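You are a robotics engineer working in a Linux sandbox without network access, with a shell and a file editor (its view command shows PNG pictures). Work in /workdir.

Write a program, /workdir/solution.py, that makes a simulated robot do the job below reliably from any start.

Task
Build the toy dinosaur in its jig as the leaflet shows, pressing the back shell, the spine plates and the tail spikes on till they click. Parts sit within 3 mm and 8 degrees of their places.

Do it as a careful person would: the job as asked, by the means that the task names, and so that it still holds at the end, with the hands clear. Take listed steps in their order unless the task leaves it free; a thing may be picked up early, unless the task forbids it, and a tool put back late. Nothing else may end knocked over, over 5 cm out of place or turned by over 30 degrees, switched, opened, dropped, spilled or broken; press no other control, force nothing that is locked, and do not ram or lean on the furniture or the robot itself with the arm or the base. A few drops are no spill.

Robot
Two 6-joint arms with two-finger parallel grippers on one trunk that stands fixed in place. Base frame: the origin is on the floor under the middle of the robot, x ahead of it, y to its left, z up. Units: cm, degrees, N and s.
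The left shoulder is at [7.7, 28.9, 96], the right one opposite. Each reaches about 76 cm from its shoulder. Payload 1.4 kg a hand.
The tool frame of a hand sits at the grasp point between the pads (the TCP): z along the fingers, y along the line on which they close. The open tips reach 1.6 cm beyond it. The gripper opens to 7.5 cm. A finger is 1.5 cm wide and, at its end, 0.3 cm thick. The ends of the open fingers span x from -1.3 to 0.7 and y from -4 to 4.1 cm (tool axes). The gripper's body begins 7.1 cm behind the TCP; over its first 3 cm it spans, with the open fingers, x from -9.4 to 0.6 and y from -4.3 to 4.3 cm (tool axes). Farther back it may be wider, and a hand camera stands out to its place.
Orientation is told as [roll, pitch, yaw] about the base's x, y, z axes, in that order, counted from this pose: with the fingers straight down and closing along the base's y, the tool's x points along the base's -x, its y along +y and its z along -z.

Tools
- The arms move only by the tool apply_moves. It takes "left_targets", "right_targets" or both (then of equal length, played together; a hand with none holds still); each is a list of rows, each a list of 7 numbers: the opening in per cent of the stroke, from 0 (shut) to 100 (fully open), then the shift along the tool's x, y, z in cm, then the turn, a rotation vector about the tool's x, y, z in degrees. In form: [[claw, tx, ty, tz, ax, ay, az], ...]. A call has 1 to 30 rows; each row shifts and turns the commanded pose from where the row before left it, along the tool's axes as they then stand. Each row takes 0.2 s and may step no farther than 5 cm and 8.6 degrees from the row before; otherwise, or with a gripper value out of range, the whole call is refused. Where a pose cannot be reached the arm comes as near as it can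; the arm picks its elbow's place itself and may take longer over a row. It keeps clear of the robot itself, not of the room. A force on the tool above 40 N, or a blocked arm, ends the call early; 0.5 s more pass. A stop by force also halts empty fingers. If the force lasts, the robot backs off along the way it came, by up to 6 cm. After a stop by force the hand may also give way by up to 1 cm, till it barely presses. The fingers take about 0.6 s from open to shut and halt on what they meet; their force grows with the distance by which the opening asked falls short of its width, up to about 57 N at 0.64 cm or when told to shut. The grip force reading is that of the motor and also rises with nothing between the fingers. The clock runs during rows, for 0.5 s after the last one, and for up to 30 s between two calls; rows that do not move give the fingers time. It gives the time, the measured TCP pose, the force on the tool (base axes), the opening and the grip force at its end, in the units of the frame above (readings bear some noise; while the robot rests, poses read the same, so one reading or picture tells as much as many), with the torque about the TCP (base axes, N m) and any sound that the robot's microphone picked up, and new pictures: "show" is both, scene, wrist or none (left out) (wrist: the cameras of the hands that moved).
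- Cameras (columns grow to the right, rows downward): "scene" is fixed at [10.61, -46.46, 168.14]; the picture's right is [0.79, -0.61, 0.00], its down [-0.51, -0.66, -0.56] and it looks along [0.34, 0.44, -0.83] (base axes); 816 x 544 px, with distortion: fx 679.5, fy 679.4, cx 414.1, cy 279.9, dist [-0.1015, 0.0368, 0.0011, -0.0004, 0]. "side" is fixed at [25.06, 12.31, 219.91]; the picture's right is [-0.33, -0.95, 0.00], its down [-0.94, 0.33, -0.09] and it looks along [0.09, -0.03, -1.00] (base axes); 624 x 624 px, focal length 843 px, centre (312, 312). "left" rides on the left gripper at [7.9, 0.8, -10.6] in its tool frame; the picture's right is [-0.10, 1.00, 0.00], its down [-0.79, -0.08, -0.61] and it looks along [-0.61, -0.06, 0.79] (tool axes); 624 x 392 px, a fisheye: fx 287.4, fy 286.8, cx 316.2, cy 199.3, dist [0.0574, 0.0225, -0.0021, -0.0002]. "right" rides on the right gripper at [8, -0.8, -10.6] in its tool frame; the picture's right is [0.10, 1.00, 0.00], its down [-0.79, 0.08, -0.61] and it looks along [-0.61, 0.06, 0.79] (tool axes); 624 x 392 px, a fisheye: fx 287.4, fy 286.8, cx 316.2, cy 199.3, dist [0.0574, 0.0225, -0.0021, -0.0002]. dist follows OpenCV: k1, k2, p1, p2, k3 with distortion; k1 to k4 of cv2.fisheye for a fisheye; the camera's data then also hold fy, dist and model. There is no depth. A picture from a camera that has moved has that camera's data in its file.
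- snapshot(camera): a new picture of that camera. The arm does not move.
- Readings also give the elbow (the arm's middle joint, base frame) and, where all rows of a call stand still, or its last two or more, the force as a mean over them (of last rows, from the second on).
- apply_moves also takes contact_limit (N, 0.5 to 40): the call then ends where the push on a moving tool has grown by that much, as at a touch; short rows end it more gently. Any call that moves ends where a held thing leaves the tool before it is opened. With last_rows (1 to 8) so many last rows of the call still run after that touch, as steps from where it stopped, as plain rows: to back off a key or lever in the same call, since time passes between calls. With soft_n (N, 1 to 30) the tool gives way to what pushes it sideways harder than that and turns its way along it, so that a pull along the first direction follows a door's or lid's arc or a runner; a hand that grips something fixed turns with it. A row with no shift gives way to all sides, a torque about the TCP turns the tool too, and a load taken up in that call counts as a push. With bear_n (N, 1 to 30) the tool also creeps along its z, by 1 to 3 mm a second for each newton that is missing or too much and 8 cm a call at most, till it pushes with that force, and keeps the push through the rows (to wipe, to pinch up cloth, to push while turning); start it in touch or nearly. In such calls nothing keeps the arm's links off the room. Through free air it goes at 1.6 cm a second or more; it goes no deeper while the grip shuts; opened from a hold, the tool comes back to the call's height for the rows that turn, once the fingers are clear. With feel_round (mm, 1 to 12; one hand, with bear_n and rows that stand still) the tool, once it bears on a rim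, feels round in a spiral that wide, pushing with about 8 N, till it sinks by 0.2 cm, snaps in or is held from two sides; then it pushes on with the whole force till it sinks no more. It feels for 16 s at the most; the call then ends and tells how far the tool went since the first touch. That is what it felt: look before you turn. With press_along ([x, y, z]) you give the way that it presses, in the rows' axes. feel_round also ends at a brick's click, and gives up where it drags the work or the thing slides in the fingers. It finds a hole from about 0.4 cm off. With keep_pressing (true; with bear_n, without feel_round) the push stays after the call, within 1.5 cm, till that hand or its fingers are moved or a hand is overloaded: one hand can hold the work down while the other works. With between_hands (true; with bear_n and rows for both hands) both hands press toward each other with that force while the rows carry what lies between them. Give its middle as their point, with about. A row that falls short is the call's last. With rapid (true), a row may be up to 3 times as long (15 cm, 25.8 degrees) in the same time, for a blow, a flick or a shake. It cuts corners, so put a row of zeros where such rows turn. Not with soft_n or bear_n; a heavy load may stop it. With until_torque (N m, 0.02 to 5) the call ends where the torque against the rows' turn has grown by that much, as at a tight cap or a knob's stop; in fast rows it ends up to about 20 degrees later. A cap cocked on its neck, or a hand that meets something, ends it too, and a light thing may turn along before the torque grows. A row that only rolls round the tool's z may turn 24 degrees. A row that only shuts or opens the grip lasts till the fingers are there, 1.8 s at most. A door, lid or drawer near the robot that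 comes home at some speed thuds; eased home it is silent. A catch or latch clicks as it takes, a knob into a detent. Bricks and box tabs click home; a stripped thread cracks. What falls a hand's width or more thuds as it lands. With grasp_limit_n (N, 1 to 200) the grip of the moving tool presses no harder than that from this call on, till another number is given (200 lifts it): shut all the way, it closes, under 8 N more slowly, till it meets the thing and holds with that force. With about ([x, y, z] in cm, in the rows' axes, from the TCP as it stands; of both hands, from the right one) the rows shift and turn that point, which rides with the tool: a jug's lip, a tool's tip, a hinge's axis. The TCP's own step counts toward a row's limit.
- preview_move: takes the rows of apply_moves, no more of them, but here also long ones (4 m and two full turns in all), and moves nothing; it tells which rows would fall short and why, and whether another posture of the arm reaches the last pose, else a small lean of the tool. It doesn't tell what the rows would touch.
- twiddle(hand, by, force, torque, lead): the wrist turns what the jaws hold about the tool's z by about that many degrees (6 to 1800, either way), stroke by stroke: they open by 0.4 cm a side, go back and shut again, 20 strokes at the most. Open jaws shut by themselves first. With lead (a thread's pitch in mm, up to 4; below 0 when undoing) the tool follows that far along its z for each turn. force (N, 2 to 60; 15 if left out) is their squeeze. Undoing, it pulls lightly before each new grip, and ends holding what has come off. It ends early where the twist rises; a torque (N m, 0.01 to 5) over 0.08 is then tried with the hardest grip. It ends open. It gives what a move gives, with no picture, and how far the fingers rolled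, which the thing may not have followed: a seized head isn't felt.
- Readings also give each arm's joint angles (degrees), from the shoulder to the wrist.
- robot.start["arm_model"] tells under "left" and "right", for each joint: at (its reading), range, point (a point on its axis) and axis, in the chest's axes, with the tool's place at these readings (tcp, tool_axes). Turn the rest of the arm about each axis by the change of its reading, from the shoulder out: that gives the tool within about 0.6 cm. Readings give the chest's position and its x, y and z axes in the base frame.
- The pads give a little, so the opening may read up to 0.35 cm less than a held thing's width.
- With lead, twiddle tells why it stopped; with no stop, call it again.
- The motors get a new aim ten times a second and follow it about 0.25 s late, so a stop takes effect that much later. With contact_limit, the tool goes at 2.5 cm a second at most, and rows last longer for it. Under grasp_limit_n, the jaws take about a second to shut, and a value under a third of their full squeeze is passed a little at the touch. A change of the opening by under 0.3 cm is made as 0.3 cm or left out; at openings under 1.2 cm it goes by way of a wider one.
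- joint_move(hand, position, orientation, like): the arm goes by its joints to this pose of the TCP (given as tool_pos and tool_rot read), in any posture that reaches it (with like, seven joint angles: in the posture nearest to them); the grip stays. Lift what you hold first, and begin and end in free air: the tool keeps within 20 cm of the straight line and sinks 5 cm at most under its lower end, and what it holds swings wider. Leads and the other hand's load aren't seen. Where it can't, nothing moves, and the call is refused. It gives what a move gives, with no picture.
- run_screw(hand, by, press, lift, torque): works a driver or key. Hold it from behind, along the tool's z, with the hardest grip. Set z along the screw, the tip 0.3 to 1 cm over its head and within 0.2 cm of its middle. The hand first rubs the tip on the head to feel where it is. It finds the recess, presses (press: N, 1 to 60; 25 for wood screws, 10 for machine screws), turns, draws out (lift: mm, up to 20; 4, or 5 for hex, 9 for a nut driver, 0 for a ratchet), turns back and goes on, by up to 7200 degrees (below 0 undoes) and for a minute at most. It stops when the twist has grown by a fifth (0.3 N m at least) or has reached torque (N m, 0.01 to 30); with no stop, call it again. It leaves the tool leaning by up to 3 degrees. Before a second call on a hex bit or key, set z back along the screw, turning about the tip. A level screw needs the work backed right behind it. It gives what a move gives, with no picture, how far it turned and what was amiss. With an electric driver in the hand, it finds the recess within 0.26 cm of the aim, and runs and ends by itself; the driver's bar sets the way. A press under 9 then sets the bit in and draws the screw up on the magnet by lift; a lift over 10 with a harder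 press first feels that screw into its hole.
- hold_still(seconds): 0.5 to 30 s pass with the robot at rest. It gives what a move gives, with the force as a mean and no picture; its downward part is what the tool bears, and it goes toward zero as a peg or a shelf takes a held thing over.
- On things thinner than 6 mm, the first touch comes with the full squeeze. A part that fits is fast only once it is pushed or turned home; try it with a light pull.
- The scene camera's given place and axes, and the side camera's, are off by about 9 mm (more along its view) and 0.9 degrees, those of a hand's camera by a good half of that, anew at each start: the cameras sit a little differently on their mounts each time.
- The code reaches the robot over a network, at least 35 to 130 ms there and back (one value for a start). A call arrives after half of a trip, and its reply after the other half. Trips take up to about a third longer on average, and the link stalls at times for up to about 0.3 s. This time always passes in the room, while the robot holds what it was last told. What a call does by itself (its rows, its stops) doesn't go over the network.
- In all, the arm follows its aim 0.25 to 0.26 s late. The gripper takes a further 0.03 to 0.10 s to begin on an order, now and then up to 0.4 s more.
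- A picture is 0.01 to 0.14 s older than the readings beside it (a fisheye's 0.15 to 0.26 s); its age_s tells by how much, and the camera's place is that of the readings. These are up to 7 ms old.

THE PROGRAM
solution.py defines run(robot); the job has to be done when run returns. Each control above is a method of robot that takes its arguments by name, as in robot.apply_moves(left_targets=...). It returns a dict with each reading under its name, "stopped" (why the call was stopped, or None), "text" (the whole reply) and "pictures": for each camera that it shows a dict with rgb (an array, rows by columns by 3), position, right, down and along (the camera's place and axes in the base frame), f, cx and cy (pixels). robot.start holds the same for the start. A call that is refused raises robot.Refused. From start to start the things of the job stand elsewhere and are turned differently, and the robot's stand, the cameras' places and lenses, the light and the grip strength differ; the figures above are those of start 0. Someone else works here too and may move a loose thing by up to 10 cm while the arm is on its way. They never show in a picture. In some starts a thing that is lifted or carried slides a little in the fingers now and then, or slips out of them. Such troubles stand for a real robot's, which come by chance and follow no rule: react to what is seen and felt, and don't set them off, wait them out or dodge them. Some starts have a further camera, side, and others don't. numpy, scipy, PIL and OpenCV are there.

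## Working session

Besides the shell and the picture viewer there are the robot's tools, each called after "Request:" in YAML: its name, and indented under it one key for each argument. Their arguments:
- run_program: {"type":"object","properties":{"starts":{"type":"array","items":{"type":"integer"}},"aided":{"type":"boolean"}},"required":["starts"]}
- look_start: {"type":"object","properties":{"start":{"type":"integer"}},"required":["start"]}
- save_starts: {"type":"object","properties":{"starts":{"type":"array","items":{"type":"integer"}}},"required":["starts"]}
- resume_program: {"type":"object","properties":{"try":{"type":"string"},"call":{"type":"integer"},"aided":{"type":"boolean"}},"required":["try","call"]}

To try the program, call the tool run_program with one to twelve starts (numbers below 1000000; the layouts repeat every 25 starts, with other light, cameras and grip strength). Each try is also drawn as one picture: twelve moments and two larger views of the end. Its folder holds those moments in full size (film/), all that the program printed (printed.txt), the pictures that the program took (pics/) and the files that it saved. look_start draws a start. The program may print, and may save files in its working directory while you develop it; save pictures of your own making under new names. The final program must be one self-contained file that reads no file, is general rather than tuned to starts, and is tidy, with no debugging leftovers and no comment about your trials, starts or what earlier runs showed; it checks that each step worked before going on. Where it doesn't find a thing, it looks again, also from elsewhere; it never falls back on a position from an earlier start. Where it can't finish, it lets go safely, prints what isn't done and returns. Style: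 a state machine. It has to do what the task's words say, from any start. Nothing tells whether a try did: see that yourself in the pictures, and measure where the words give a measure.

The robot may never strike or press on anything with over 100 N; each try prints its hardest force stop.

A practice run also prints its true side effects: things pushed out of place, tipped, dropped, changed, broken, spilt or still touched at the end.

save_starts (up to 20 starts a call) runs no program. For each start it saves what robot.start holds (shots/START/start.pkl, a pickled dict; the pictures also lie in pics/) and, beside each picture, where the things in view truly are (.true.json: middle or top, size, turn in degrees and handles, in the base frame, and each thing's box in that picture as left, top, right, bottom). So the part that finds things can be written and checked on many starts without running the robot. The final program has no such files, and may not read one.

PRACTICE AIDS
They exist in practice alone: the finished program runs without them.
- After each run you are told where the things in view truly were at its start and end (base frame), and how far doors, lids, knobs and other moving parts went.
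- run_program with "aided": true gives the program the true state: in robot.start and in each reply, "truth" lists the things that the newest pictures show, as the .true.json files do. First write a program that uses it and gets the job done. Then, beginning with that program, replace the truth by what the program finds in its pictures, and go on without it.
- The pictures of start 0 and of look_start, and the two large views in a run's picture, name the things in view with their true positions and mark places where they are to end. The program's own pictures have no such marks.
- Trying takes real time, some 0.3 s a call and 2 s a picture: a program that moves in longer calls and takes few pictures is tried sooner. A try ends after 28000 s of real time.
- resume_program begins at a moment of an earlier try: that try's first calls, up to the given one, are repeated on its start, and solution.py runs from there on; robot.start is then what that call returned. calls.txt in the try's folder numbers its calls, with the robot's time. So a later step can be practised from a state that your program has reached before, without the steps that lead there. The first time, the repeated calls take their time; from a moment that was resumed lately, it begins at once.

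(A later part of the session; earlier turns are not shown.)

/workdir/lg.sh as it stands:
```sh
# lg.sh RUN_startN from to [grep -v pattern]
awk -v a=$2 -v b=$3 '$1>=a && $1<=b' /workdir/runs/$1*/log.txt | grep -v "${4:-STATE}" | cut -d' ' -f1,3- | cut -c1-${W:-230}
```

View /workdir/v/a.png

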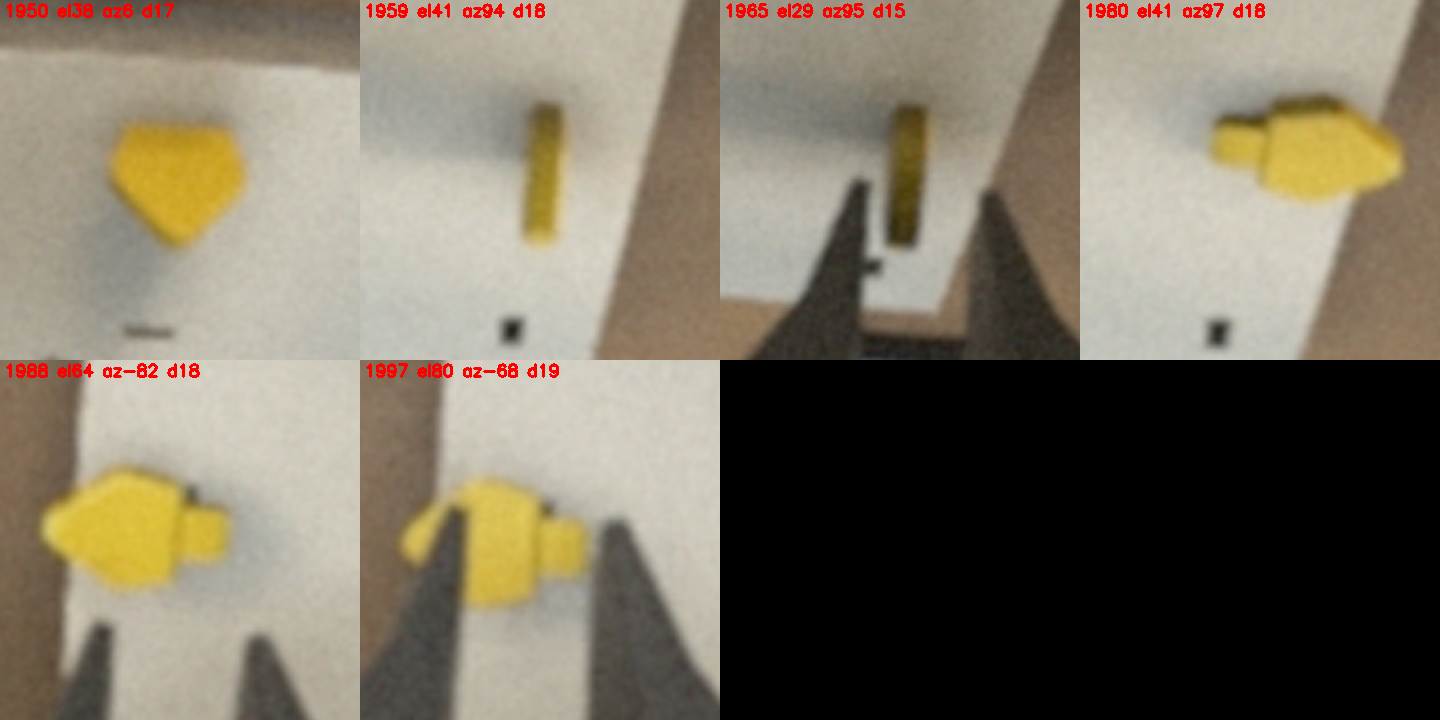

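```bash
cd /workdir && grep -h -B2 "force on the tool passed" runs/03[48]_start*/log.txt | grep -v MISHAP | cut -c1-110 | grep -v '^--' | head -30; cat src/h_finding.py; W=170 bash lg.sh 038_start57 1977 2013 | cut -c1-170
```

```text
1069 1138s   lower 7,11,144 -13,6,100 -29,-0,37 -5,2,19 -1,-1,13 -4,-4,5 15,0,-5 20,4,47 11,0,24 10,-1,24 12,-
1069 1138s   at grasp [0.4 -0.1 0.3|-0.7 -0.8 0.1]
1070 1139s   ! apply_moves stopped in row 1 (right hand): the force on the tool passed its limit at 40 N (the 
502 554s STATE recover cpu 47
507 558s   ! joint_move stopped (left hand): the force on the tool passed its limit at 40 N (the readings are 
1969 2184s   lower 15,2,155 -0,-7,102 -27,-12,25 -28,-12,3 -27,-16,59 -22,-7,16 6,-4,17 23,1,12 -7,1,-1
1969 2184s   at grasp [-0.7 0.1 -0.1|1.0 -0.3 -0.0]
1970 2185s   ! apply_moves stopped in row 1 (right hand): the force on the tool passed its limit at 40 N (the 


# ---------------------------------------------------------------- finding parts

class Search:
    """Explains the coloured patches in some views by the parts that are still missing."""

    def __init__(self, scene, views):
        self.scene, self.views = scene, views
        self.backdrops = {view: self.backdrop(view) for view in views}
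        self.evidence = functools.cache(self.evidence)

    def backdrop(self, view):
        """Masks of where a view shows the table's working area, the white things on it, and the mat."""
        rays = view.rays(np.mgrid[1:view.size[0]:3, 1:view.size[1]:3].T.reshape(-1, 2))
        _, paint, which = first_hit([self.scene.leaflet, *self.scene.bench], view.eye, rays)
        x, y, _ = (view.eye + rays * (2 - view.eye[2]) / np.minimum(rays[:, 2:], -1e-3)).T
        x0, x1, y0, y1 = TABLE_EDGES
        masks = (x < x0) | (x > x1) | (y < y0) | (y > y1) | (which == 0), paint == WHITE, paint == MAT
        away, white, mat = (cv2.dilate(cv2.resize(np.uint8(mask).reshape(-1, (view.size[0] + 1) // 3), tuple(view.size)),
                                       np.ones((5, 5))) > 0 for mask in masks)
        return view.open_pixels & ~away, white, mat

    def evidence(self, view, paint):
        """Per pixel: 1 if it shows the paint and no known part does, -1 if surely not, else 0."""
        area, white, mat = self.backdrops[view]
        shows = view.paints == paint
        if paint == CREAM:
            shows |= (view.paints == GLARE) & mat & ~white
        shows = cv2.morphologyEx(np.uint8(shows), cv2.MORPH_OPEN, np.ones((3, 3))) > 0
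        parts = [part for part in self.scene.parts if part.pose is not None and view.faces(part, 200)]
        known = cv2.dilate(view.covered_by([part for part in parts if part.paint == paint]), np.ones((5, 5))) > 0
        hidden = white | (view.covered_by(parts) > 0) | (view.paints == GLARE)
        if paint == CREAM:
            hidden |= mat & (view.paints != MAT)
        return np.select([~area | known, shows, hidden], [0, 1, 0], -1).astype(np.float32)

    def patches(self, paint, least_area):
        """(view, pixel, area in square cm) of the unexplained patches of a paint, the plainest first."""
        found = []
        for view in self.views:
            evidence = self.evidence(view, paint)
            count, labels, stats, middles = cv2.connectedComponentsWithStats(np.uint8(evidence > 0))
            cut = np.bincount(labels[cv2.erode(np.abs(evidence), np.ones((3, 3))) == 0], minlength=count)
            for size, middle, cut_off in list(zip(stats[:, 4], middles, cut))[1:]:
                distance = length(view.on_level(middle, 1) - view.eye)
                area = size * (distance / view.focal[0]) ** 2
                if size > 25 and distance < 50 and least_area < area < 160:
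                    found.append((distance * (1 + 0.5 * cut_off / size ** 0.5), view, middle, area))
        return [patch[1:] for patch in sorted(found, key=lambda patch: patch[0])]

    def guesses(self, view, pixel, kind):
        """(score, pose) of a part's resting poses whose silhouette best fits a patch."""
        shape, ground = SHAPES[kind], self.scene.ground(view.on_level(pixel, 1))[0]
        zoom = min(1, 16 * length(view.on_level(pixel, 1) - view.eye) / (shape.radius * view.focal[0]))
        warp = np.c_[np.eye(2) * zoom, 36 - pixel * zoom]
        evidence = cv2.warpAffine(cv2.GaussianBlur(self.evidence(view, shape.paints[0]), (0, 0), 0.4 / zoom), warp, (73, 73))
        found = []
        for down in RESTS[kind]:
            lying = turned(turn_onto(down, -Z)) @ pose(-shape.centre)
            height = ground - carry(lying, shape.corners)[:, 2].min()
            frames = np.array([turned(Z * yaw) @ lying for yaw in range(0, 360, 15)])
            silhouettes = (view.project(carry(frames, shape.corners) + view.on_level(pixel, height)) - pixel) * zoom + 23
            for frame, corners in zip(frames, silhouettes):
                inside = fill_silhouette(np.zeros((47, 47), np.float32), shape, corners)
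                template = 1.7 * inside - 0.7 * cv2.dilate(inside, np.ones((5, 5)))
                _, score, _, spot = cv2.minMaxLoc(cv2.matchTemplate(evidence, template, cv2.TM_CCORR))
                centre = view.on_level(pixel + (np.array(spot) - 13) / zoom, height)
                found.append((score / np.abs(template).sum(), shifted(frame, centre)))
        return found

    def agreement(self, part):
        """How far the part's silhouette shows its paint in all the views, from -1 to 1."""
        total = weight = 0
        for view in self.views:
            if view.faces(part):
                inside = self.evidence(view, part.paint)[cv2.erode(view.covered_by([part]), np.ones((3, 3))) > 0]
                total, weight = total + inside.sum(), weight + np.abs(inside).sum() + 0.05 * len(inside)
        return total / max(weight, 20)

    def candidates(self, view, pixel, kinds):
        """(score, part) for the likeliest explanations of a patch."""
        tried, found = [], []
        ranked = sorted(((score, kind, frame) for kind in kinds for score, frame in self.guesses(view, pixel, kind)),
                        key=lambda guess: -guess[0])
        for score, kind, frame in ranked:
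            if score < max(0.25, ranked[0][0] - 0.15) or len(found) == 8:
                break
            if not any(kind == other and mismatch(kind, frame, done)[1] < 25 for other, done in tried):
                tried.append((kind, frame))
                part = Part(kind, frame)
                self.scene.measure(part, [view], (8, 4))
                quality = self.scene.measure(part, self.views, (10, 5))
                found.append((min(quality + 0.2, 1) * self.agreement(part) + 0.3 * (quality - 0.8), part))
        return found

    def seated(self):
        """Adds the parts that stand in a site, as the plates do in their rack."""
        for site in self.scene.sites:
            parts = [Part(kind, site.pose) for kind in self.scene.missing() if site.takes(kind)]
            part = max(parts, key=self.agreement, default=None)
            if part is not None and self.agreement(part) > 0.6:
                part.move_to(site.pose, site)
                self.scene.parts.append(part)
                self.evidence.cache_clear()

    def run(self):
        """Adds the parts that are found to the scene, the surest first, and returns the loose ones."""
        self.seated()
        added, studied = [], {}
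        for bar, paint in itertools.product((0.75, 0.6, 0.4), (GREEN, TEAL, YELLOW, ORANGE, RED, CREAM)):
            while kinds := [kind for kind in self.scene.missing() if SHAPES[kind].paints[0] == paint]:
                part = self.best(kinds, bar, studied)
                if part is None:
                    break
                self.scene.parts.append(part)
                self.evidence.cache_clear()
                added.append(part)
        return added

    def best(self, kinds, bar, studied):
        """A part of one of these kinds that explains some patch with a score over the bar."""
        for view, pixel, area in self.patches(SHAPES[kinds[0]].paints[0], 0.4):
            fitting = [kind for kind in kinds if 0.12 < area / SHAPES[kind].radius ** 2 < 6]
            key = view, *pixel, *fitting
            if key not in studied:
                studied[key] = self.candidates(view, pixel, fitting) if fitting else []
            for score, part in sorted(studied[key], key=lambda candidate: -candidate[0]):
                if score > bar and self.agreement(part) > bar and not self.scene.overlaps(part):
                    part.score = score; part.rivals = [(p.name, round(s, 2)) for s, p in studied[key] if p is not part and (p.name != part.name or mismatch(p.name, p.pose, part.pose)[1] > 20)]  # dev
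                    return part
        return None
1977 PLAN small plate on the tail right cost 7.3 from [  4.9 -30.7   1.8] to small plate on the tail [0. 0. 0.]  [[0.0, 1.0, 0.0], [0.5, 0.0, -0.87], [-0.58, 0.0, 2.19]]
1980  look#1980 0.71 [-0.5 -1.0 -0.1|-0.1 0.2 -0.1] | small plate 0.10 [0.0 0.0 0.0|0.0 0.0 0.0]
1980 MISHAP the small plate is not where it should be
1985 PLAN small plate on the tail right cost 9.3 from [  5.  -30.8   1.8] to rack [0. 0. 0.]  [[0.0, -1.0, 0.0], [0.0, 0.0, -1.0], [0.1, 0.0, 2.03]]
1988  look#1988 0.68 [0.4 0.1 0.6|0.2 0.2 0.0] | small plate 0.19 [0.0 0.0 0.0|0.0 0.0 0.0]
1988 MISHAP the small plate is not where it should be
1994 PLAN small plate on the tail right cost 9.8 from [  5.  -30.8   1.8] to rack [0. 0. 0.]  [[0.0, -1.0, 0.0], [0.38, 0.0, -0.92], [-0.28, 0.0, 2.19]]
1997  look#1997 0.68 [-0.4 -0.4 0.3|0.2 0.3 -0.0] | small plate 0.25 [0.0 0.0 0.0|0.0 0.0 0.0]
1997 MISHAP the small plate is not where it should be
2003 PLAN small plate on the tail right cost 10.6 from [  5.  -30.8   1.8] to rack [0. 0. 0.]  [[0.0, 1.0, 0.0], [0.13, 0.0, -0.99], [-0.23, 0.0, 2.11]]
2006  look#2006 0.71 [-0.7 -0.7 0.6|-0.1 0.1 0.0] | small plate 0.13 [0.0 0.0 0.0|0.0 0.0 0.0]
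2006 MISHAP the small plate is not where it should be
```

```bash
cd /workdir && wc -l src/*.py && cat src/j_skills.py
```

```text
   208 src/a_geometry.py
    50 src/b0_paints.py
   243 src/b1_models.py
    69 src/b2_leaflet.py
   284 src/c_fitting.py
    89 src/d_kinematics.py
   266 src/e_arm.py
   147 src/f_routes.py
   228 src/g_scene.py
   132 src/h_finding.py
   298 src/i_planning.py
   403 src/j_skills.py
   210 src/k_builder.py
  2627 total


# ---------------------------------------------------------------- skills

# Where the tries at a site begin, ahead and across of where it is seen.
FEELERS = np.array([(-0.04, 0), (-0.15, 0), (-0.06, 0), (-0.1, 0.12), (-0.1, -0.12), (-0.3, 0), (0.1, 0),
                    (-0.1, 0.22), (-0.1, -0.22)])
LIGHT_PUSH = 2.5
PRESSES = np.array([7, 13, 17, 20, 23, 26, 29, 32])
STALL = 0.35  # how far the command may run on without a tool that is not held up


class Mishap(Exception):
    """Something did not go as planned."""


class Upset(Mishap):
    """A part has moved, through no fault of the plan."""


class Stuck(Mishap):
    """A part can't be placed the way it is held."""


class Hand:
    """The things that one arm does with parts, each checked by eye or by feel."""

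    def __init__(self, arm, scene):
        self.arm, self.scene = arm, scene
        self.grip_width = self.glimpse = None
        self.lead = np.zeros(3)
        self.trace = []  # dev

    def check(self, arrived):
        arm, part = self.arm, self.arm.held
        if part is not None and arm.width < min(0.5 * self.grip_width, self.grip_width - 0.15):
            arm.held = None
            self.scene.forget(part)
            raise Upset(f"the {part.name} slipped out")
        if not arrived:
            raise Mishap(arm.reply["stopped"] or "the arm found no way")

    def travel(self, angles):
        route = find_route(self.arm, angles, self.scene)
        self.check(route is not None and self.arm.go(route[1:]))

    def approach(self, goal):
        angles, miss = self.arm.calibration.solve(goal)
        if miss > 0.1 or room_from_robot(self.arm, angles[None])[0] < 0:
            raise Stuck("the place is out of reach")
        self.travel(angles)

    def slide(self, goal, stride=1.2):
        """Goes straight to a pose in short steps, each of which corrects the last."""
        start, self.lead = self.arm.pose, np.zeros(3)
        count = int(length(twist_between(start, goal)[:3]) / stride) + 1
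        for k in range(count):
            self.check(self.arm.step(blend(start, goal, (k + 1) / count)))

    def settle(self, goal, across, upward=0.15, point=(0, 0, 0), tries=6):
        """Steps to the goal till a point of the tool lies this near to where it should."""
        for _ in range(tries):
            miss = twist_between(self.arm.pose, goal, point)
            if length(miss[:2]) < across and abs(miss[2]) < upward and length(miss[3:]) < 1:
                return
            self.check(self.arm.step(goal))

    def creep(self, shift, fix, point):
        """Takes a small step down, and notes how far the command has run on without the tool."""
        arm, before = self.arm, self.arm.pose
        self.check(arm.creep(np.r_[shift, 0, 0, 0], fix, point))
        moved = twist_between(before, arm.pose, point)[:3]
        self.lead += shift + fix[:3] - moved * [1, 1, 2]
        self.lead[2] = min(self.lead[2], 0)
        if self.lead[2] == 0:
            arm.sag = arm.command - arm.angles - arm.drag * JOINT_FRICTION

    def lower(self, goal, across, point=np.zeros(3), way=Z):
        """Creeps down till a point of the tool is level with its goal. Returns whether nothing stopped it."""
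        for _ in range(25):
            miss = twist_between(self.arm.pose, goal, point)
            height = -miss[:3] @ way
            self.trace.append('%.0f,%.0f,%.0f' % tuple(-100 * miss[:3]))  # dev
            if height < 0.04:
                return True
            if -self.lead[2] > STALL * (1.3 if height < 0.35 else 3) or length(self.lead[:2]) > 1.1:
                break
            fix = np.r_[miss[:3] + height * way, 0, 0, miss[5]]
            drop = 0.03 if height < 0.3 and length(fix[:3]) > across else np.clip(0.5 * height, 0.07, 0.5)
            self.creep(-drop * way, 0.6 * fix, point)
        return False

    def touch_down(self, point, depth):
        """Creeps straight down till the tool rests on something, or has sunk this far."""
        start = self.arm.pose
        while -self.lead[2] < STALL and (sunk := -twist_between(start, self.arm.pose, point)[2]) < depth:
            self.creep(-Z * (0.12 if sunk < 0.3 else 0.2), np.zeros(6), point)

    def bear_down(self, force, point, depth=1.0):
        """Follows a light push down till the tool sinks no more, or has sunk this far."""
        start = self.arm.pose
        for _ in range(5):
            before = self.arm.pose
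            self.check(self.arm.push(force, point))
            if twist_between(before, self.arm.pose, point)[2] > -0.06 or -twist_between(start, self.arm.pose, point)[2] > depth:
                return

    def rubbing_axes(self, point):
        """The level directions in which the wrist can drag a point of the tool: forward only, and to both sides."""
        across = unit(self.arm.pose[:3, 1] * [1, 1, 0])
        ahead = np.cross(across, Z)
        return np.array([ahead * np.copysign(1, self.arm.jacobian(point)[2] @ self.arm.swinging(ahead, point)), across])

    def feel(self, point, sway):
        """Rubs a point of the tool forward over a rim, swaying from side to side, till it drops."""
        arm, start, axes = self.arm, self.arm.pose, self.rubbing_axes(point)
        moved, lag = np.zeros(3), 0.12
        for k in range(1, 9 if sway else 5):
            goal = np.array([(0.055 if sway else 0.08) * k, sway * (-1) ** k]) @ axes
            way = unit((goal - moved) * [1, 1, 0])
            self.check(arm.push(LIGHT_PUSH, point, arm.swinging(goal - moved + lag * way, point)))
            moved = twist_between(start, arm.pose, point)[:3]
            self.trace.append('f%.0f,%.0f,%.0f(%.0f)' % (*(100 * axes @ moved), 100 * moved[2], 100 * lag))  # dev
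            if moved[2] < -0.22:
                break
            lag = np.clip(lag + 0.6 * (goal - moved) @ way, 0, 0.6)

    def rise(self, height):
        self.slide(shifted(self.arm.pose, way_up(self.arm.pose) * height), 1.5)

    def look(self, *parts):
        view = self.scene.look(self.arm, *parts)
        if view.quality < 0.25:
            raise Mishap("the camera can't make out where it is")
        return view

    def study(self, part, least_quality=0.4):
        """Looks at a part. What has snapped home is not doubted, nor is what sits in a site and is seen badly."""
        view = self.look(part)
        plain = share_in_sight(part, view.eye, self.scene.bodies(part) + view.blockers) > 0.2
        plain &= part.site is None or unit(view.eye - part.centre)[2] > 0.25
        if part.root is part and part.quality < least_quality and plain:
            self.scene.forget(part)
            Search(self.scene, [view]).run()
            raise Mishap(f"the {part.name} is not where it should be")
        return view

    def fit_load(self, views, grasp, spread, reaches):
        """The held part's pose in the tool's frame as the views show it, and how well they bear it out."""
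        arm, tool = self.arm, self.arm.pose
        part = Part(arm.held.name, tool @ grasp)
        part.prior = (part.pose, stiffness([spread, 0.04, spread], [1, 3 + 4 * spread, 1], tool[:3, :3]))
        bodies = self.scene.bodies(arm.held) + gripper(tool, arm.width)
        quality = support(fit([(view, part) for view in views], [part], bodies, reaches, 200))
        return inverse(tool) @ part.pose, quality

    def load_has_slid(self, view):
        """Whether the hand's own camera sees the held part elsewhere than before. It can't tell just where."""
        glimpse, quality = self.fit_load([view], self.glimpse, 0.2, (12, 6, 3))
        slip = twist_between(self.glimpse, glimpse, self.arm.held.shape.centre)
        note('  held %.2f' % quality, show(slip), 'w', self.arm.width)  # dev
        return length(slip[:3]) > 0.1 or length(slip[3:]) > 4 or quality < 0.25

    def examine_load(self):
        """Has the other hand look from the side at how the part sits in the fingers."""
        arm, other, centre = self.arm, self.arm.partner, self.arm.held.shape.centre
        routes = (find_route(other, posture, self.scene) for posture in side_viewpoints(other, self.scene)[:8])
        route = next((route for route in routes if route is not None), None)
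        if route is None:
            note('  NO SIDE VIEW')  # dev
            return
        self.check(other.go(route[1:]))
        views = [self.scene.look(other), self.scene.look(arm)]
        views[1].trust = 0.1 if arm.held.name in ("spike", *PLATES) else 1
        self.check(other.go(route[-2::-1]))
        down = -way_up(arm.pose) @ arm.pose[:3, :3]
        starts = [twisted(arm.grasp, np.r_[drop * down, turn * Y], carry(arm.grasp, centre))
                  for drop in (0, 0.45, 0.9) for turn in (0, -12, 12)]
        fits = [self.fit_load(views, start, 0.5, (12, 6, 3)) for start in starts]
        grasp = max(fits, key=lambda pair: pair[1] - 0.006 * length(twist_between(arm.grasp, pair[0])[3:]))[0]
        grasp, quality = self.fit_load(views, grasp, 0.5, (4, 3))
        slip = twist_between(arm.grasp, grasp, ENTRIES[arm.held.name].key)
        note('  EXAMINE', len(views), '%.2f' % quality, show(slip), np.round([q for _, q in fits], 2))  # dev
        slid = length(slip[:3]) > 0.12 or length(slip[3:]) > 4
        if quality > 0.35:
            arm.grasp = blend(arm.grasp, grasp, 1 if slid else 0.4)
        views[1].trust = 1
        self.glimpse = self.fit_load(views[1:], arm.grasp, 0.2, (6, 3))[0]
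        if quality > 0.35 and (length(slip[:3]) > 0.3 or length(slip[3:]) > 6):
            raise Upset(f"the {arm.held.name} has slid in the fingers")

    @property
    def hold(self):
        """The grasp that the hand really has."""
        return Grasp(inverse(self.arm.grasp), self.grip_width + 0.1, rough=self.glimpse is None)

    def grab(self, part, grasp):
        """Shuts the fingers on a part."""
        def above(height):
            tool = part.pose @ grasp.frame
            return shifted(tool, way_up(tool) * height)

        arm, hover = self.arm, hover_height(part, part.pose, grasp, part.site)
        near = max(sunk_depth(part, part.pose, above(0)), 0.8) + 0.5
        arm.grip(grasp.opening)
        self.approach(above(hover))
        if self.scene.review(self.study(part), part):
            raise Upset("something has been moved")
        self.slide(above(near), 2.0)
        self.settle(above(near), 0.2, 0.3)
        self.trace = []  # dev
        self.lower(above(0.5), 0.3, way=way_up(arm.pose))
        self.study(part, 0.2)
        if not self.lower(above(0), 0.08, way=way_up(arm.pose)) and length(twist_between(above(0), arm.pose)[:3]) > 0.35:
            raise Mishap(f"the fingers don't get round the {part.name}")
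        note('  lower', *self.trace)  # dev
        note('  at grasp', show(twist_between(above(0), arm.pose)))  # dev
        if self.lead[2] < -STALL / 2:
            self.relax()
        self.check(arm.grip(0, grasp_limit_n=12 if grasp.rough else 200))
        note('  width', arm.width, 'of', grasp.width, 'force', arm.reply[arm.side + '_grasp_force'])  # dev
        if not max(0.15, grasp.width - (2.0 if grasp.rough else 0.6)) < arm.width < grasp.width + 0.5:
            self.scene.forget(part)
            raise Mishap(f"the fingers missed the {part.name}")
        view = self.scene.look(arm, part)
        part.move_to(part.pose)
        arm.held, arm.grasp, self.grip_width = part, inverse(arm.pose) @ part.pose, arm.width
        self.glimpse = None if grasp.rough else self.fit_load([view], arm.grasp, 0.2, (6, 3))[0]
        note('  grasp', show(twist_between(inverse(grasp.frame), arm.grasp, part.shape.centre)), '' if grasp.rough else 'glimpse ' + show(twist_between(arm.grasp, self.glimpse, part.shape.centre)))  # dev

    def take(self, part, grasp):
        """Picks a part up."""
        site, hover = part.site, hover_height(part, part.pose, grasp, part.site)
        self.grab(part, grasp)
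        if not self.draw_out(site):
            self.let_go(part.pose, site)
            raise Mishap(f"the {part.name} is jammed")
        self.rise(hover - 1.5)

    def draw_out(self, site):
        """Lifts the held part a little. If what it sat on comes along, puts both back and returns False."""
        start = self.arm.pose
        self.rise(1.5)
        if site is None or site.host is None:
            return True
        host = site.host.part.root
        if not self.scene.has_moved(host, self.look(host), self.arm.pose @ inverse(start)):
            return True
        note('  CAME ALONG')  # dev
        self.slide(start, 0.5)
        return False

    def relax(self):
        """Stops pushing, and stays where it is."""
        self.check(self.arm.go([self.arm.angles], 0))

    def let_go(self, frame, site=None, home=False):
        arm, part, grasp = self.arm, self.arm.held, self.hold
        self.relax()
        arm.held = None
        part.move_to(frame if site is None else site.pose, site, home)
        arm.grip(grasp.opening)
        self.rise(0.6)
        self.rise(hover_height(part, frame, grasp, site) - 0.6)

    def set_down(self, frame):
        """Puts the held part on the mat."""
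        def above(height):
            return shifted(frame, Z * height) @ inverse(arm.grasp)

        arm, part, rough = self.arm, self.arm.held, self.hold.rough
        self.approach(above(hover_height(part, frame, self.hold, None)))
        view = self.scene.look(arm)
        if self.scene.review(view, part):
            raise Upset("something has been moved")
        if not rough and self.load_has_slid(view):
            self.examine_load()
        self.slide(above(1.0), 1.5)
        self.lower(above(0), 0.3)
        self.touch_down(np.zeros(3), 0.15)
        self.check(arm.grip(0, grasp_limit_n=2))
        note('  down', show(twist_between(above(0), arm.pose)))  # dev
        self.let_go(frame)
        part.lies_flat = True
        if rough or mismatch(part.name, frame, self.scene.nearest_rest(part))[1] > 5:
            self.scene.forget(part)
        else:
            self.study(part)

    def enter(self, site, twin, offset, doubtful):
        """One try at lowering the held part into a site. Returns whether it went in."""
        def above(height, aside=0.0):
            return shifted(seat() @ pose((aside, 0, height)), shift) @ twin @ inverse(arm.grasp)

        def seat():
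            return levelled(site.pose) if site.snaps and site.kind != "back" else site.pose

        def off_seat():
            return twist_between(seat() @ twin, arm.pose @ arm.grasp, entry.key)

        arm, entry, shift = self.arm, ENTRIES[self.arm.held.name], np.zeros(3)
        hosts = [] if site.host is None else [site.host.part]
        self.approach(above(hover_height(arm.held, site.pose @ twin, self.hold, site), entry.aside))
        if self.load_has_slid(self.look(*hosts)) or doubtful:
            self.examine_load()
        key = carry(arm.grasp, entry.key)
        shift = offset @ self.rubbing_axes(key)
        self.slide(above(entry.gates[0] + 1.3, entry.aside), 1.5)
        self.settle(above(entry.gates[0] + 1.0), 0.15, 0.3, key)
        self.lower(above(entry.gates[0] + 0.4), 0.3, key)
        self.look(*hosts)
        self.trace = []  # dev
        if all(self.lower(above(gate), 0.05, key) for gate in entry.gates):
            self.touch_down(key, entry.gates[-1])
        self.trace = self.trace[-2:] + ['>', show(off_seat()), '%.0f' % (100 * self.lead[2])]  # dev
        if off_seat()[2] > entry.gates[0] + 0.3:
            note('  enter', *self.trace, 'HIGH')  # dev
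            self.relax()
            return False
        if off_seat()[2] > 0.2:
            self.bear_down(LIGHT_PUSH, key, off_seat()[2] + 0.35)
        self.trace.append('b%.0f' % (100 * off_seat()[2]))  # dev
        for _ in entry.gates:
            if off_seat()[2] > entry.inside - 0.05:
                self.feel(key, 0 if site.rolls else 0.11)
                self.bear_down(LIGHT_PUSH, key, off_seat()[2] + 0.35)
        self.trace.append('b%.0f' % (100 * off_seat()[2]))  # dev
        if 0.2 < off_seat()[2] < entry.gates[-1] - 0.1:
            self.bear_down(2 * LIGHT_PUSH, key, off_seat()[2] + 0.35)
        note('  enter', *self.trace, show(off_seat()), arm.reply[arm.side + '_wrist_force'][2])  # dev
        self.relax()
        self.look(*hosts)
        note('  seat', show(off_seat()), 'axes', self.rubbing_axes(key)[0].round(1))  # dev
        return -0.3 < off_seat()[2] < entry.inside and length(off_seat()[:2]) < entry.leeway

    def insert(self, site, twin):
        """Lowers the held part into a site, presses it home if the grasp allows that, and lets go."""
        arm, part = self.arm, self.arm.held
        arm.sounds.clear()
        presses = 2 * (site.kind == part.name != "back" and site.snaps)
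        for count, offset in enumerate(FEELERS if part.name in ("spike", *PLATES) else (FEELERS - FEELERS[0]) * 0.7):
            inside = self.enter(site, twin, offset, count % 3 == (0 if part.name == "spike" else 2))
            if inside and presses:
                presses, inside = presses - 1, self.press(carry(arm.grasp, ENTRIES[part.name].key))
                self.relax()
            if inside or arm.snapped or not self.draw_out(site):
                break
        else:
            raise Stuck(f"the {part.name} does not go in")
        self.let_go(site.pose @ twin, site, site.kind == part.name and (arm.snapped or not site.snaps))
        self.study(part)

    def press(self, point):
        """Presses down harder and harder till something snaps home, and eases off.

        Returns False if the part can't be in its seat: it slid off, or it bore a push that must have snapped it.
        """
        arm, resting, start, before = self.arm, self.arm.command, self.arm.angles, self.arm.pose
        commands = resting + np.outer(PRESSES, arm.pushing(-Z, point))
        force, slid = 0, False
        for force, command in zip(PRESSES[room_from_robot(arm, commands) > -0.3], commands):
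            if not arm.follow([command] * 2):
                force = 0
                break
            slid = length(twist_between(before, arm.pose, point)[:3]) > 0.7 + 0.04 * force
            if arm.snapped or slid:
                break
        note('  press', force, show(twist_between(before, arm.pose, point)), arm.reply[arm.side + '_wrist_force'], arm.sounds)  # dev
        for share in (0.65, 0.35, 0.12, 0) if force else ():
            self.check(arm.follow([resting + arm.angles - start + arm.pushing(-Z * force * share, point)]))
        return arm.snapped or not slid and force < 23

    def press_in(self, part, grasp):
        """Grips a part that sits loose in its site, and presses it home."""
        arm, site = self.arm, part.site
        arm.sounds.clear()
        self.grab(part, grasp)
        key = carry(arm.grasp, ENTRIES[part.name].key)
        self.bear_down(LIGHT_PUSH, key, 0.3)
        self.press(key)
        self.let_go(part.pose, site, arm.snapped)
        self.study(part)

    def press_on(self, part, poke):
        """Presses the back shell home with the tips of the shut fingers."""
        def above(height):
            return shifted(part.pose @ poke.frame, Z * height)

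        arm = self.arm
        arm.grip(0, grasp_limit_n=200)
        arm.sounds.clear()
        self.approach(above(HOVER))
        self.study(part)
        self.slide(above(1.2))
        point = carry(inverse(poke.frame), Z * part.shape.bounds[1, 2])
        self.lower(above(0.4), 0.1, point)
        self.touch_down(point, 0.8)
        self.bear_down(LIGHT_PUSH, point, 0.3)
        self.press(point)
        part.site.done = arm.snapped
        self.relax()
        self.rise(HOVER)
        self.study(part)
```

```bash
cd /workdir && cat src/k_builder.py
```

```text
# ---------------------------------------------------------------- the state machine

SURVEY_SPOTS = [(-8, 12), (14, 12), (14, 36), (-8, 36), (-8, -12), (14, -12), (14, -36), (-8, -36)]
FAR_SPOTS = [(24, 24), (24, -24), (0, 46), (0, -52), (22, 44), (22, -48)]
MOST_SETBACKS = 8


class Builder:
    """Each state is a method that does its share and returns the next state."""

    def __init__(self, robot):
        self.robot, self.scene = robot, Scene()
        jig = rough_jig_position([robot.start["pictures"][side] for side in ("left", "right")], self.scene.bench)
        self.arms = [Arm(robot, side, pose(-jig)) for side in ("left", "right")]
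        self.arms[0].partner, self.arms[1].partner = self.arms[::-1]
        self.hands = {arm: Hand(arm, self.scene) for arm in self.arms}
        self.views, self.move, self.target, self.aim = [], None, None, None
        self.mishap, self.setbacks, self.may_press, self.unchecked = None, 0, True, False

    def run(self, state):
        while state is not None:
            checkpoint(self, state)  # dev
            try:
                self.aim = None
                state = state()
            except (Mishap, self.robot.Refused) as mishap:
                note('MISHAP', mishap)  # dev
                self.mishap, self.setbacks = mishap, self.setbacks + 1
                if self.aim is not None and not isinstance(mishap, Upset):
                    self.scene.flops.append(self.aim)
                state = self.recover if self.setbacks < MOST_SETBACKS + 5 else self.report

    def park(self, arm):
        posture = parking(arm, self.scene)
        if np.abs(arm.angles - posture).max() > 5:
            self.hands[arm].travel(posture)

    def look_at(self, point, distance):
        """A picture of a point, by the hand that gets the better one; or None."""
        options = [(cost + length(point - carry(arm.calibration.base, arm.chain.points[0])) / 10, k, angles)
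                   for k, arm in enumerate(self.arms) for cost, angles in viewpoints(arm, point, distance, self.scene)[:1]]
        if not options:
            return None
        _, k, angles = min(options)
        arm = self.arms[k]
        self.park(arm.partner)
        arm.grip(STROKE)
        self.hands[arm].travel(angles)
        return self.scene.look(arm)

    def prepare(self):
        for arm in self.arms:
            arm.balance = neutral_balance(self.robot.start["pictures"][arm.side]["rgb"])
            arm.resync()
            arm.calibrate_mount()
            arm.grip(STROKE)
            self.scene.balance_colours(arm, self.scene.look(arm))
            self.views.append(self.scene.look(arm))
        return self.survey

    def survey(self):
        for spot in SURVEY_SPOTS:
            self.views.append(self.look_at(np.r_[spot, 0], 29))
        self.views = [view for view in self.views if view is not None]
        frame = leaflet_pose(self.views)
        if frame is not None:
            self.scene.leaflet.pose, self.scene.leaflet.shape = frame, make_leaflet((0.6, 0.6, 0))
        Search(self.scene, self.views).run()
        self.views = []
        note('missing', self.scene.missing())  # dev
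        return self.search

    def search(self):
        """Looks for what is missing: round where it was last seen, then everywhere."""
        spots, views = [spot + 8 * offset for spot in self.scene.last_seen for offset in ROUND_ABOUT], []
        for spot in spots + [np.r_[spot, 0] for spot in SURVEY_SPOTS + FAR_SPOTS]:
            if not self.scene.missing():
                break
            view = self.look_at(spot, 24)
            if view is not None:
                self.scene.review(view)
                views.append(view)
                found = Search(self.scene, views[-4:]).run() if len(views) > 1 else []
                note('found', [(p.name, p.centre.round(1), round(p.score, 2)) for p in found], 'missing', self.scene.missing())  # dev
        self.scene.last_seen = []
        return self.choose

    def choose(self):
        """Picks the next site to fill, and plans how."""
        sites = next((todo for step in self.scene.steps if (todo := [site for site in step if not site.done])), None)
        if self.unchecked and (sites is None or sites[0].kind == "back"):
            return self.inspect
        if sites is None:
            return self.finish
        if self.target not in sites:
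            self.target, self.setbacks = sites[0], 0
        if self.setbacks > MOST_SETBACKS:
            return self.finish
        if self.scene.last_seen:
            return self.search
        seated = self.target.part
        if seated is not None and seated.name == self.target.kind and self.may_press:
            return self.press_home
        parts = [part for part in self.scene.parts if part.name == self.target.kind and not part.fixed]
        if not parts:
            self.scene.last_seen.append(self.target.pose[:3, 3])
            raise Mishap(f"no {self.target.kind} is to be seen")
        self.move = next_move(self.scene, self.arms, parts if seated is None else [seated], self.target)
        note('PLAN', self.target.name, self.move.arm.side, 'cost %.1f' % self.move.cost, 'from', self.move.part.centre.round(1), 'to', self.move.site and self.move.site.name, self.move.pose[:3, 3].round(1), 'rough' * self.move.grasp.rough, self.move.grasp.frame[:3].T.round(2).tolist()[1:])  # dev
        if not np.isfinite(self.move.cost):
            self.scene.forget(self.move.part)
            raise Mishap(f"no {self.target.kind} is within reach")
        self.setbacks += self.move.site is not self.target
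        return self.fetch

    def fetch(self):
        move = self.move
        self.park(move.arm.partner)
        self.aim = move.arm, move.part.pose @ move.grasp.frame
        self.hands[move.arm].take(move.part, move.grasp)
        return self.deliver

    def deliver(self):
        move, self.may_press = self.move, True
        self.unchecked |= move.part.name != "back"
        self.park(move.arm.partner)
        self.aim = move.arm, (np.eye(4) if move.site is None else move.site.pose) @ move.pose @ move.grasp.frame
        if move.site is None:
            self.hands[move.arm].set_down(move.pose)
        else:
            self.hands[move.arm].insert(move.site, move.pose)
        return self.choose

    def press_home(self):
        """Presses home the part that sits loose in the target."""
        part, self.may_press = self.target.part, False
        poke = part.name == "back"
        grasps = make_pokes() if poke else [grasp.turned(turn) for grasp in grasps_of(part.name)
                                            for turn in twins(part.name) if grasp.frame[2, 2] < -0.5]
        planner = Planner(self.scene, self.arms, part, grasps)
        move = planner.move(planner.costs(part.pose, None if poke else self.target), None, part.pose)
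        note('PRESS', move.arm.side, 'cost %.1f' % move.cost, move.grasp.frame[:3].T.round(2).tolist()[1:])  # dev
        if np.isfinite(move.cost):
            self.park(move.arm.partner)
            self.aim = move.arm, part.pose @ move.grasp.frame
            (Hand.press_on if poke else Hand.press_in)(self.hands[move.arm], part, move.grasp)
        if not self.target.done:
            raise Mishap(f"the {part.name} does not snap")
        return self.choose

    def inspect(self):
        """Looks the work over from both sides, and forgets the limbs that are not in their places."""
        self.unchecked = False
        limbs = {site.part: [] for site in itertools.chain(*self.scene.steps[1:3]) if site.part is not None}
        for arm, y in zip(self.arms, (6, -8)):
            self.park(arm.partner)
            for _, posture in viewpoints(arm, np.array([0, y, 5]), 20, self.scene)[:1]:
                self.hands[arm].travel(posture)
                view = self.hands[arm].look(*limbs)
                for part, qualities in limbs.items():
                    if view.faces(part) and share_in_sight(part, view.eye, self.scene.bodies(part) + view.blockers) > 0.3:
                        qualities.append(part.quality)
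        note('INSPECT', *('%s %s %s' % (p.name, np.round(q, 2), show(twist_between(p.site.pose, p.pose, p.pivot))) for p, q in limbs.items()))  # dev
        for part, qualities in limbs.items():
            if max(qualities, default=1) < 0.35 and not self.scene.steps[3][0].done:
                self.scene.forget(part)
        return self.choose

    def recover(self):
        """Gets the hands clear after a mishap."""
        for arm, hand in self.hands.items():
            if arm.held is None and arm.opening == 0:
                arm.grip(max(arm.width + 1, 1.5))
            if arm.pose[2, 3] < 15:
                with contextlib.suppress(Mishap):
                    hand.relax()
                    hand.rise(3)
            with contextlib.suppress(self.robot.Refused):
                arm.resync()
        return self.replan if any(arm.held for arm in self.arms) else self.choose

    def replan(self):
        """Finds where the held part can go with the grasp that the hand has now."""
        arm = next(arm for arm in self.arms if arm.held is not None)
        hold, part = self.hands[arm].hold, arm.held
        planner = Planner(self.scene, self.arms, part, [hold, *grasps_of(part.name)])
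        start = np.full((2, len(planner.grasps)), np.inf)
        start[self.arms.index(arm), 0] = 0
        ends, direct = planner.ends(self.target), not (hold.rough or isinstance(self.mishap, Stuck))
        self.move = planner.plan(self.target, start, ends, direct and self.setbacks <= MOST_SETBACKS)
        if not np.isfinite(self.move.cost):
            self.move = planner.detour(self.target, start, ends)
        note('REPLAN', 'cost %.1f' % self.move.cost, 'to', self.move.site and self.move.site.name, self.move.pose[:3, 3].round(1))  # dev
        return self.deliver if np.isfinite(self.move.cost) else self.finish

    def finish(self):
        for arm in self.arms:
            self.park(arm)
        return self.report

    def report(self):
        todo = [site.name for step in self.scene.steps for site in step if not site.done]
        print("Not done: " + ", ".join(todo) if todo else "The dinosaur is built.")


def run(robot):
    builder = Builder(robot)
    builder.run(builder.prepare)
```

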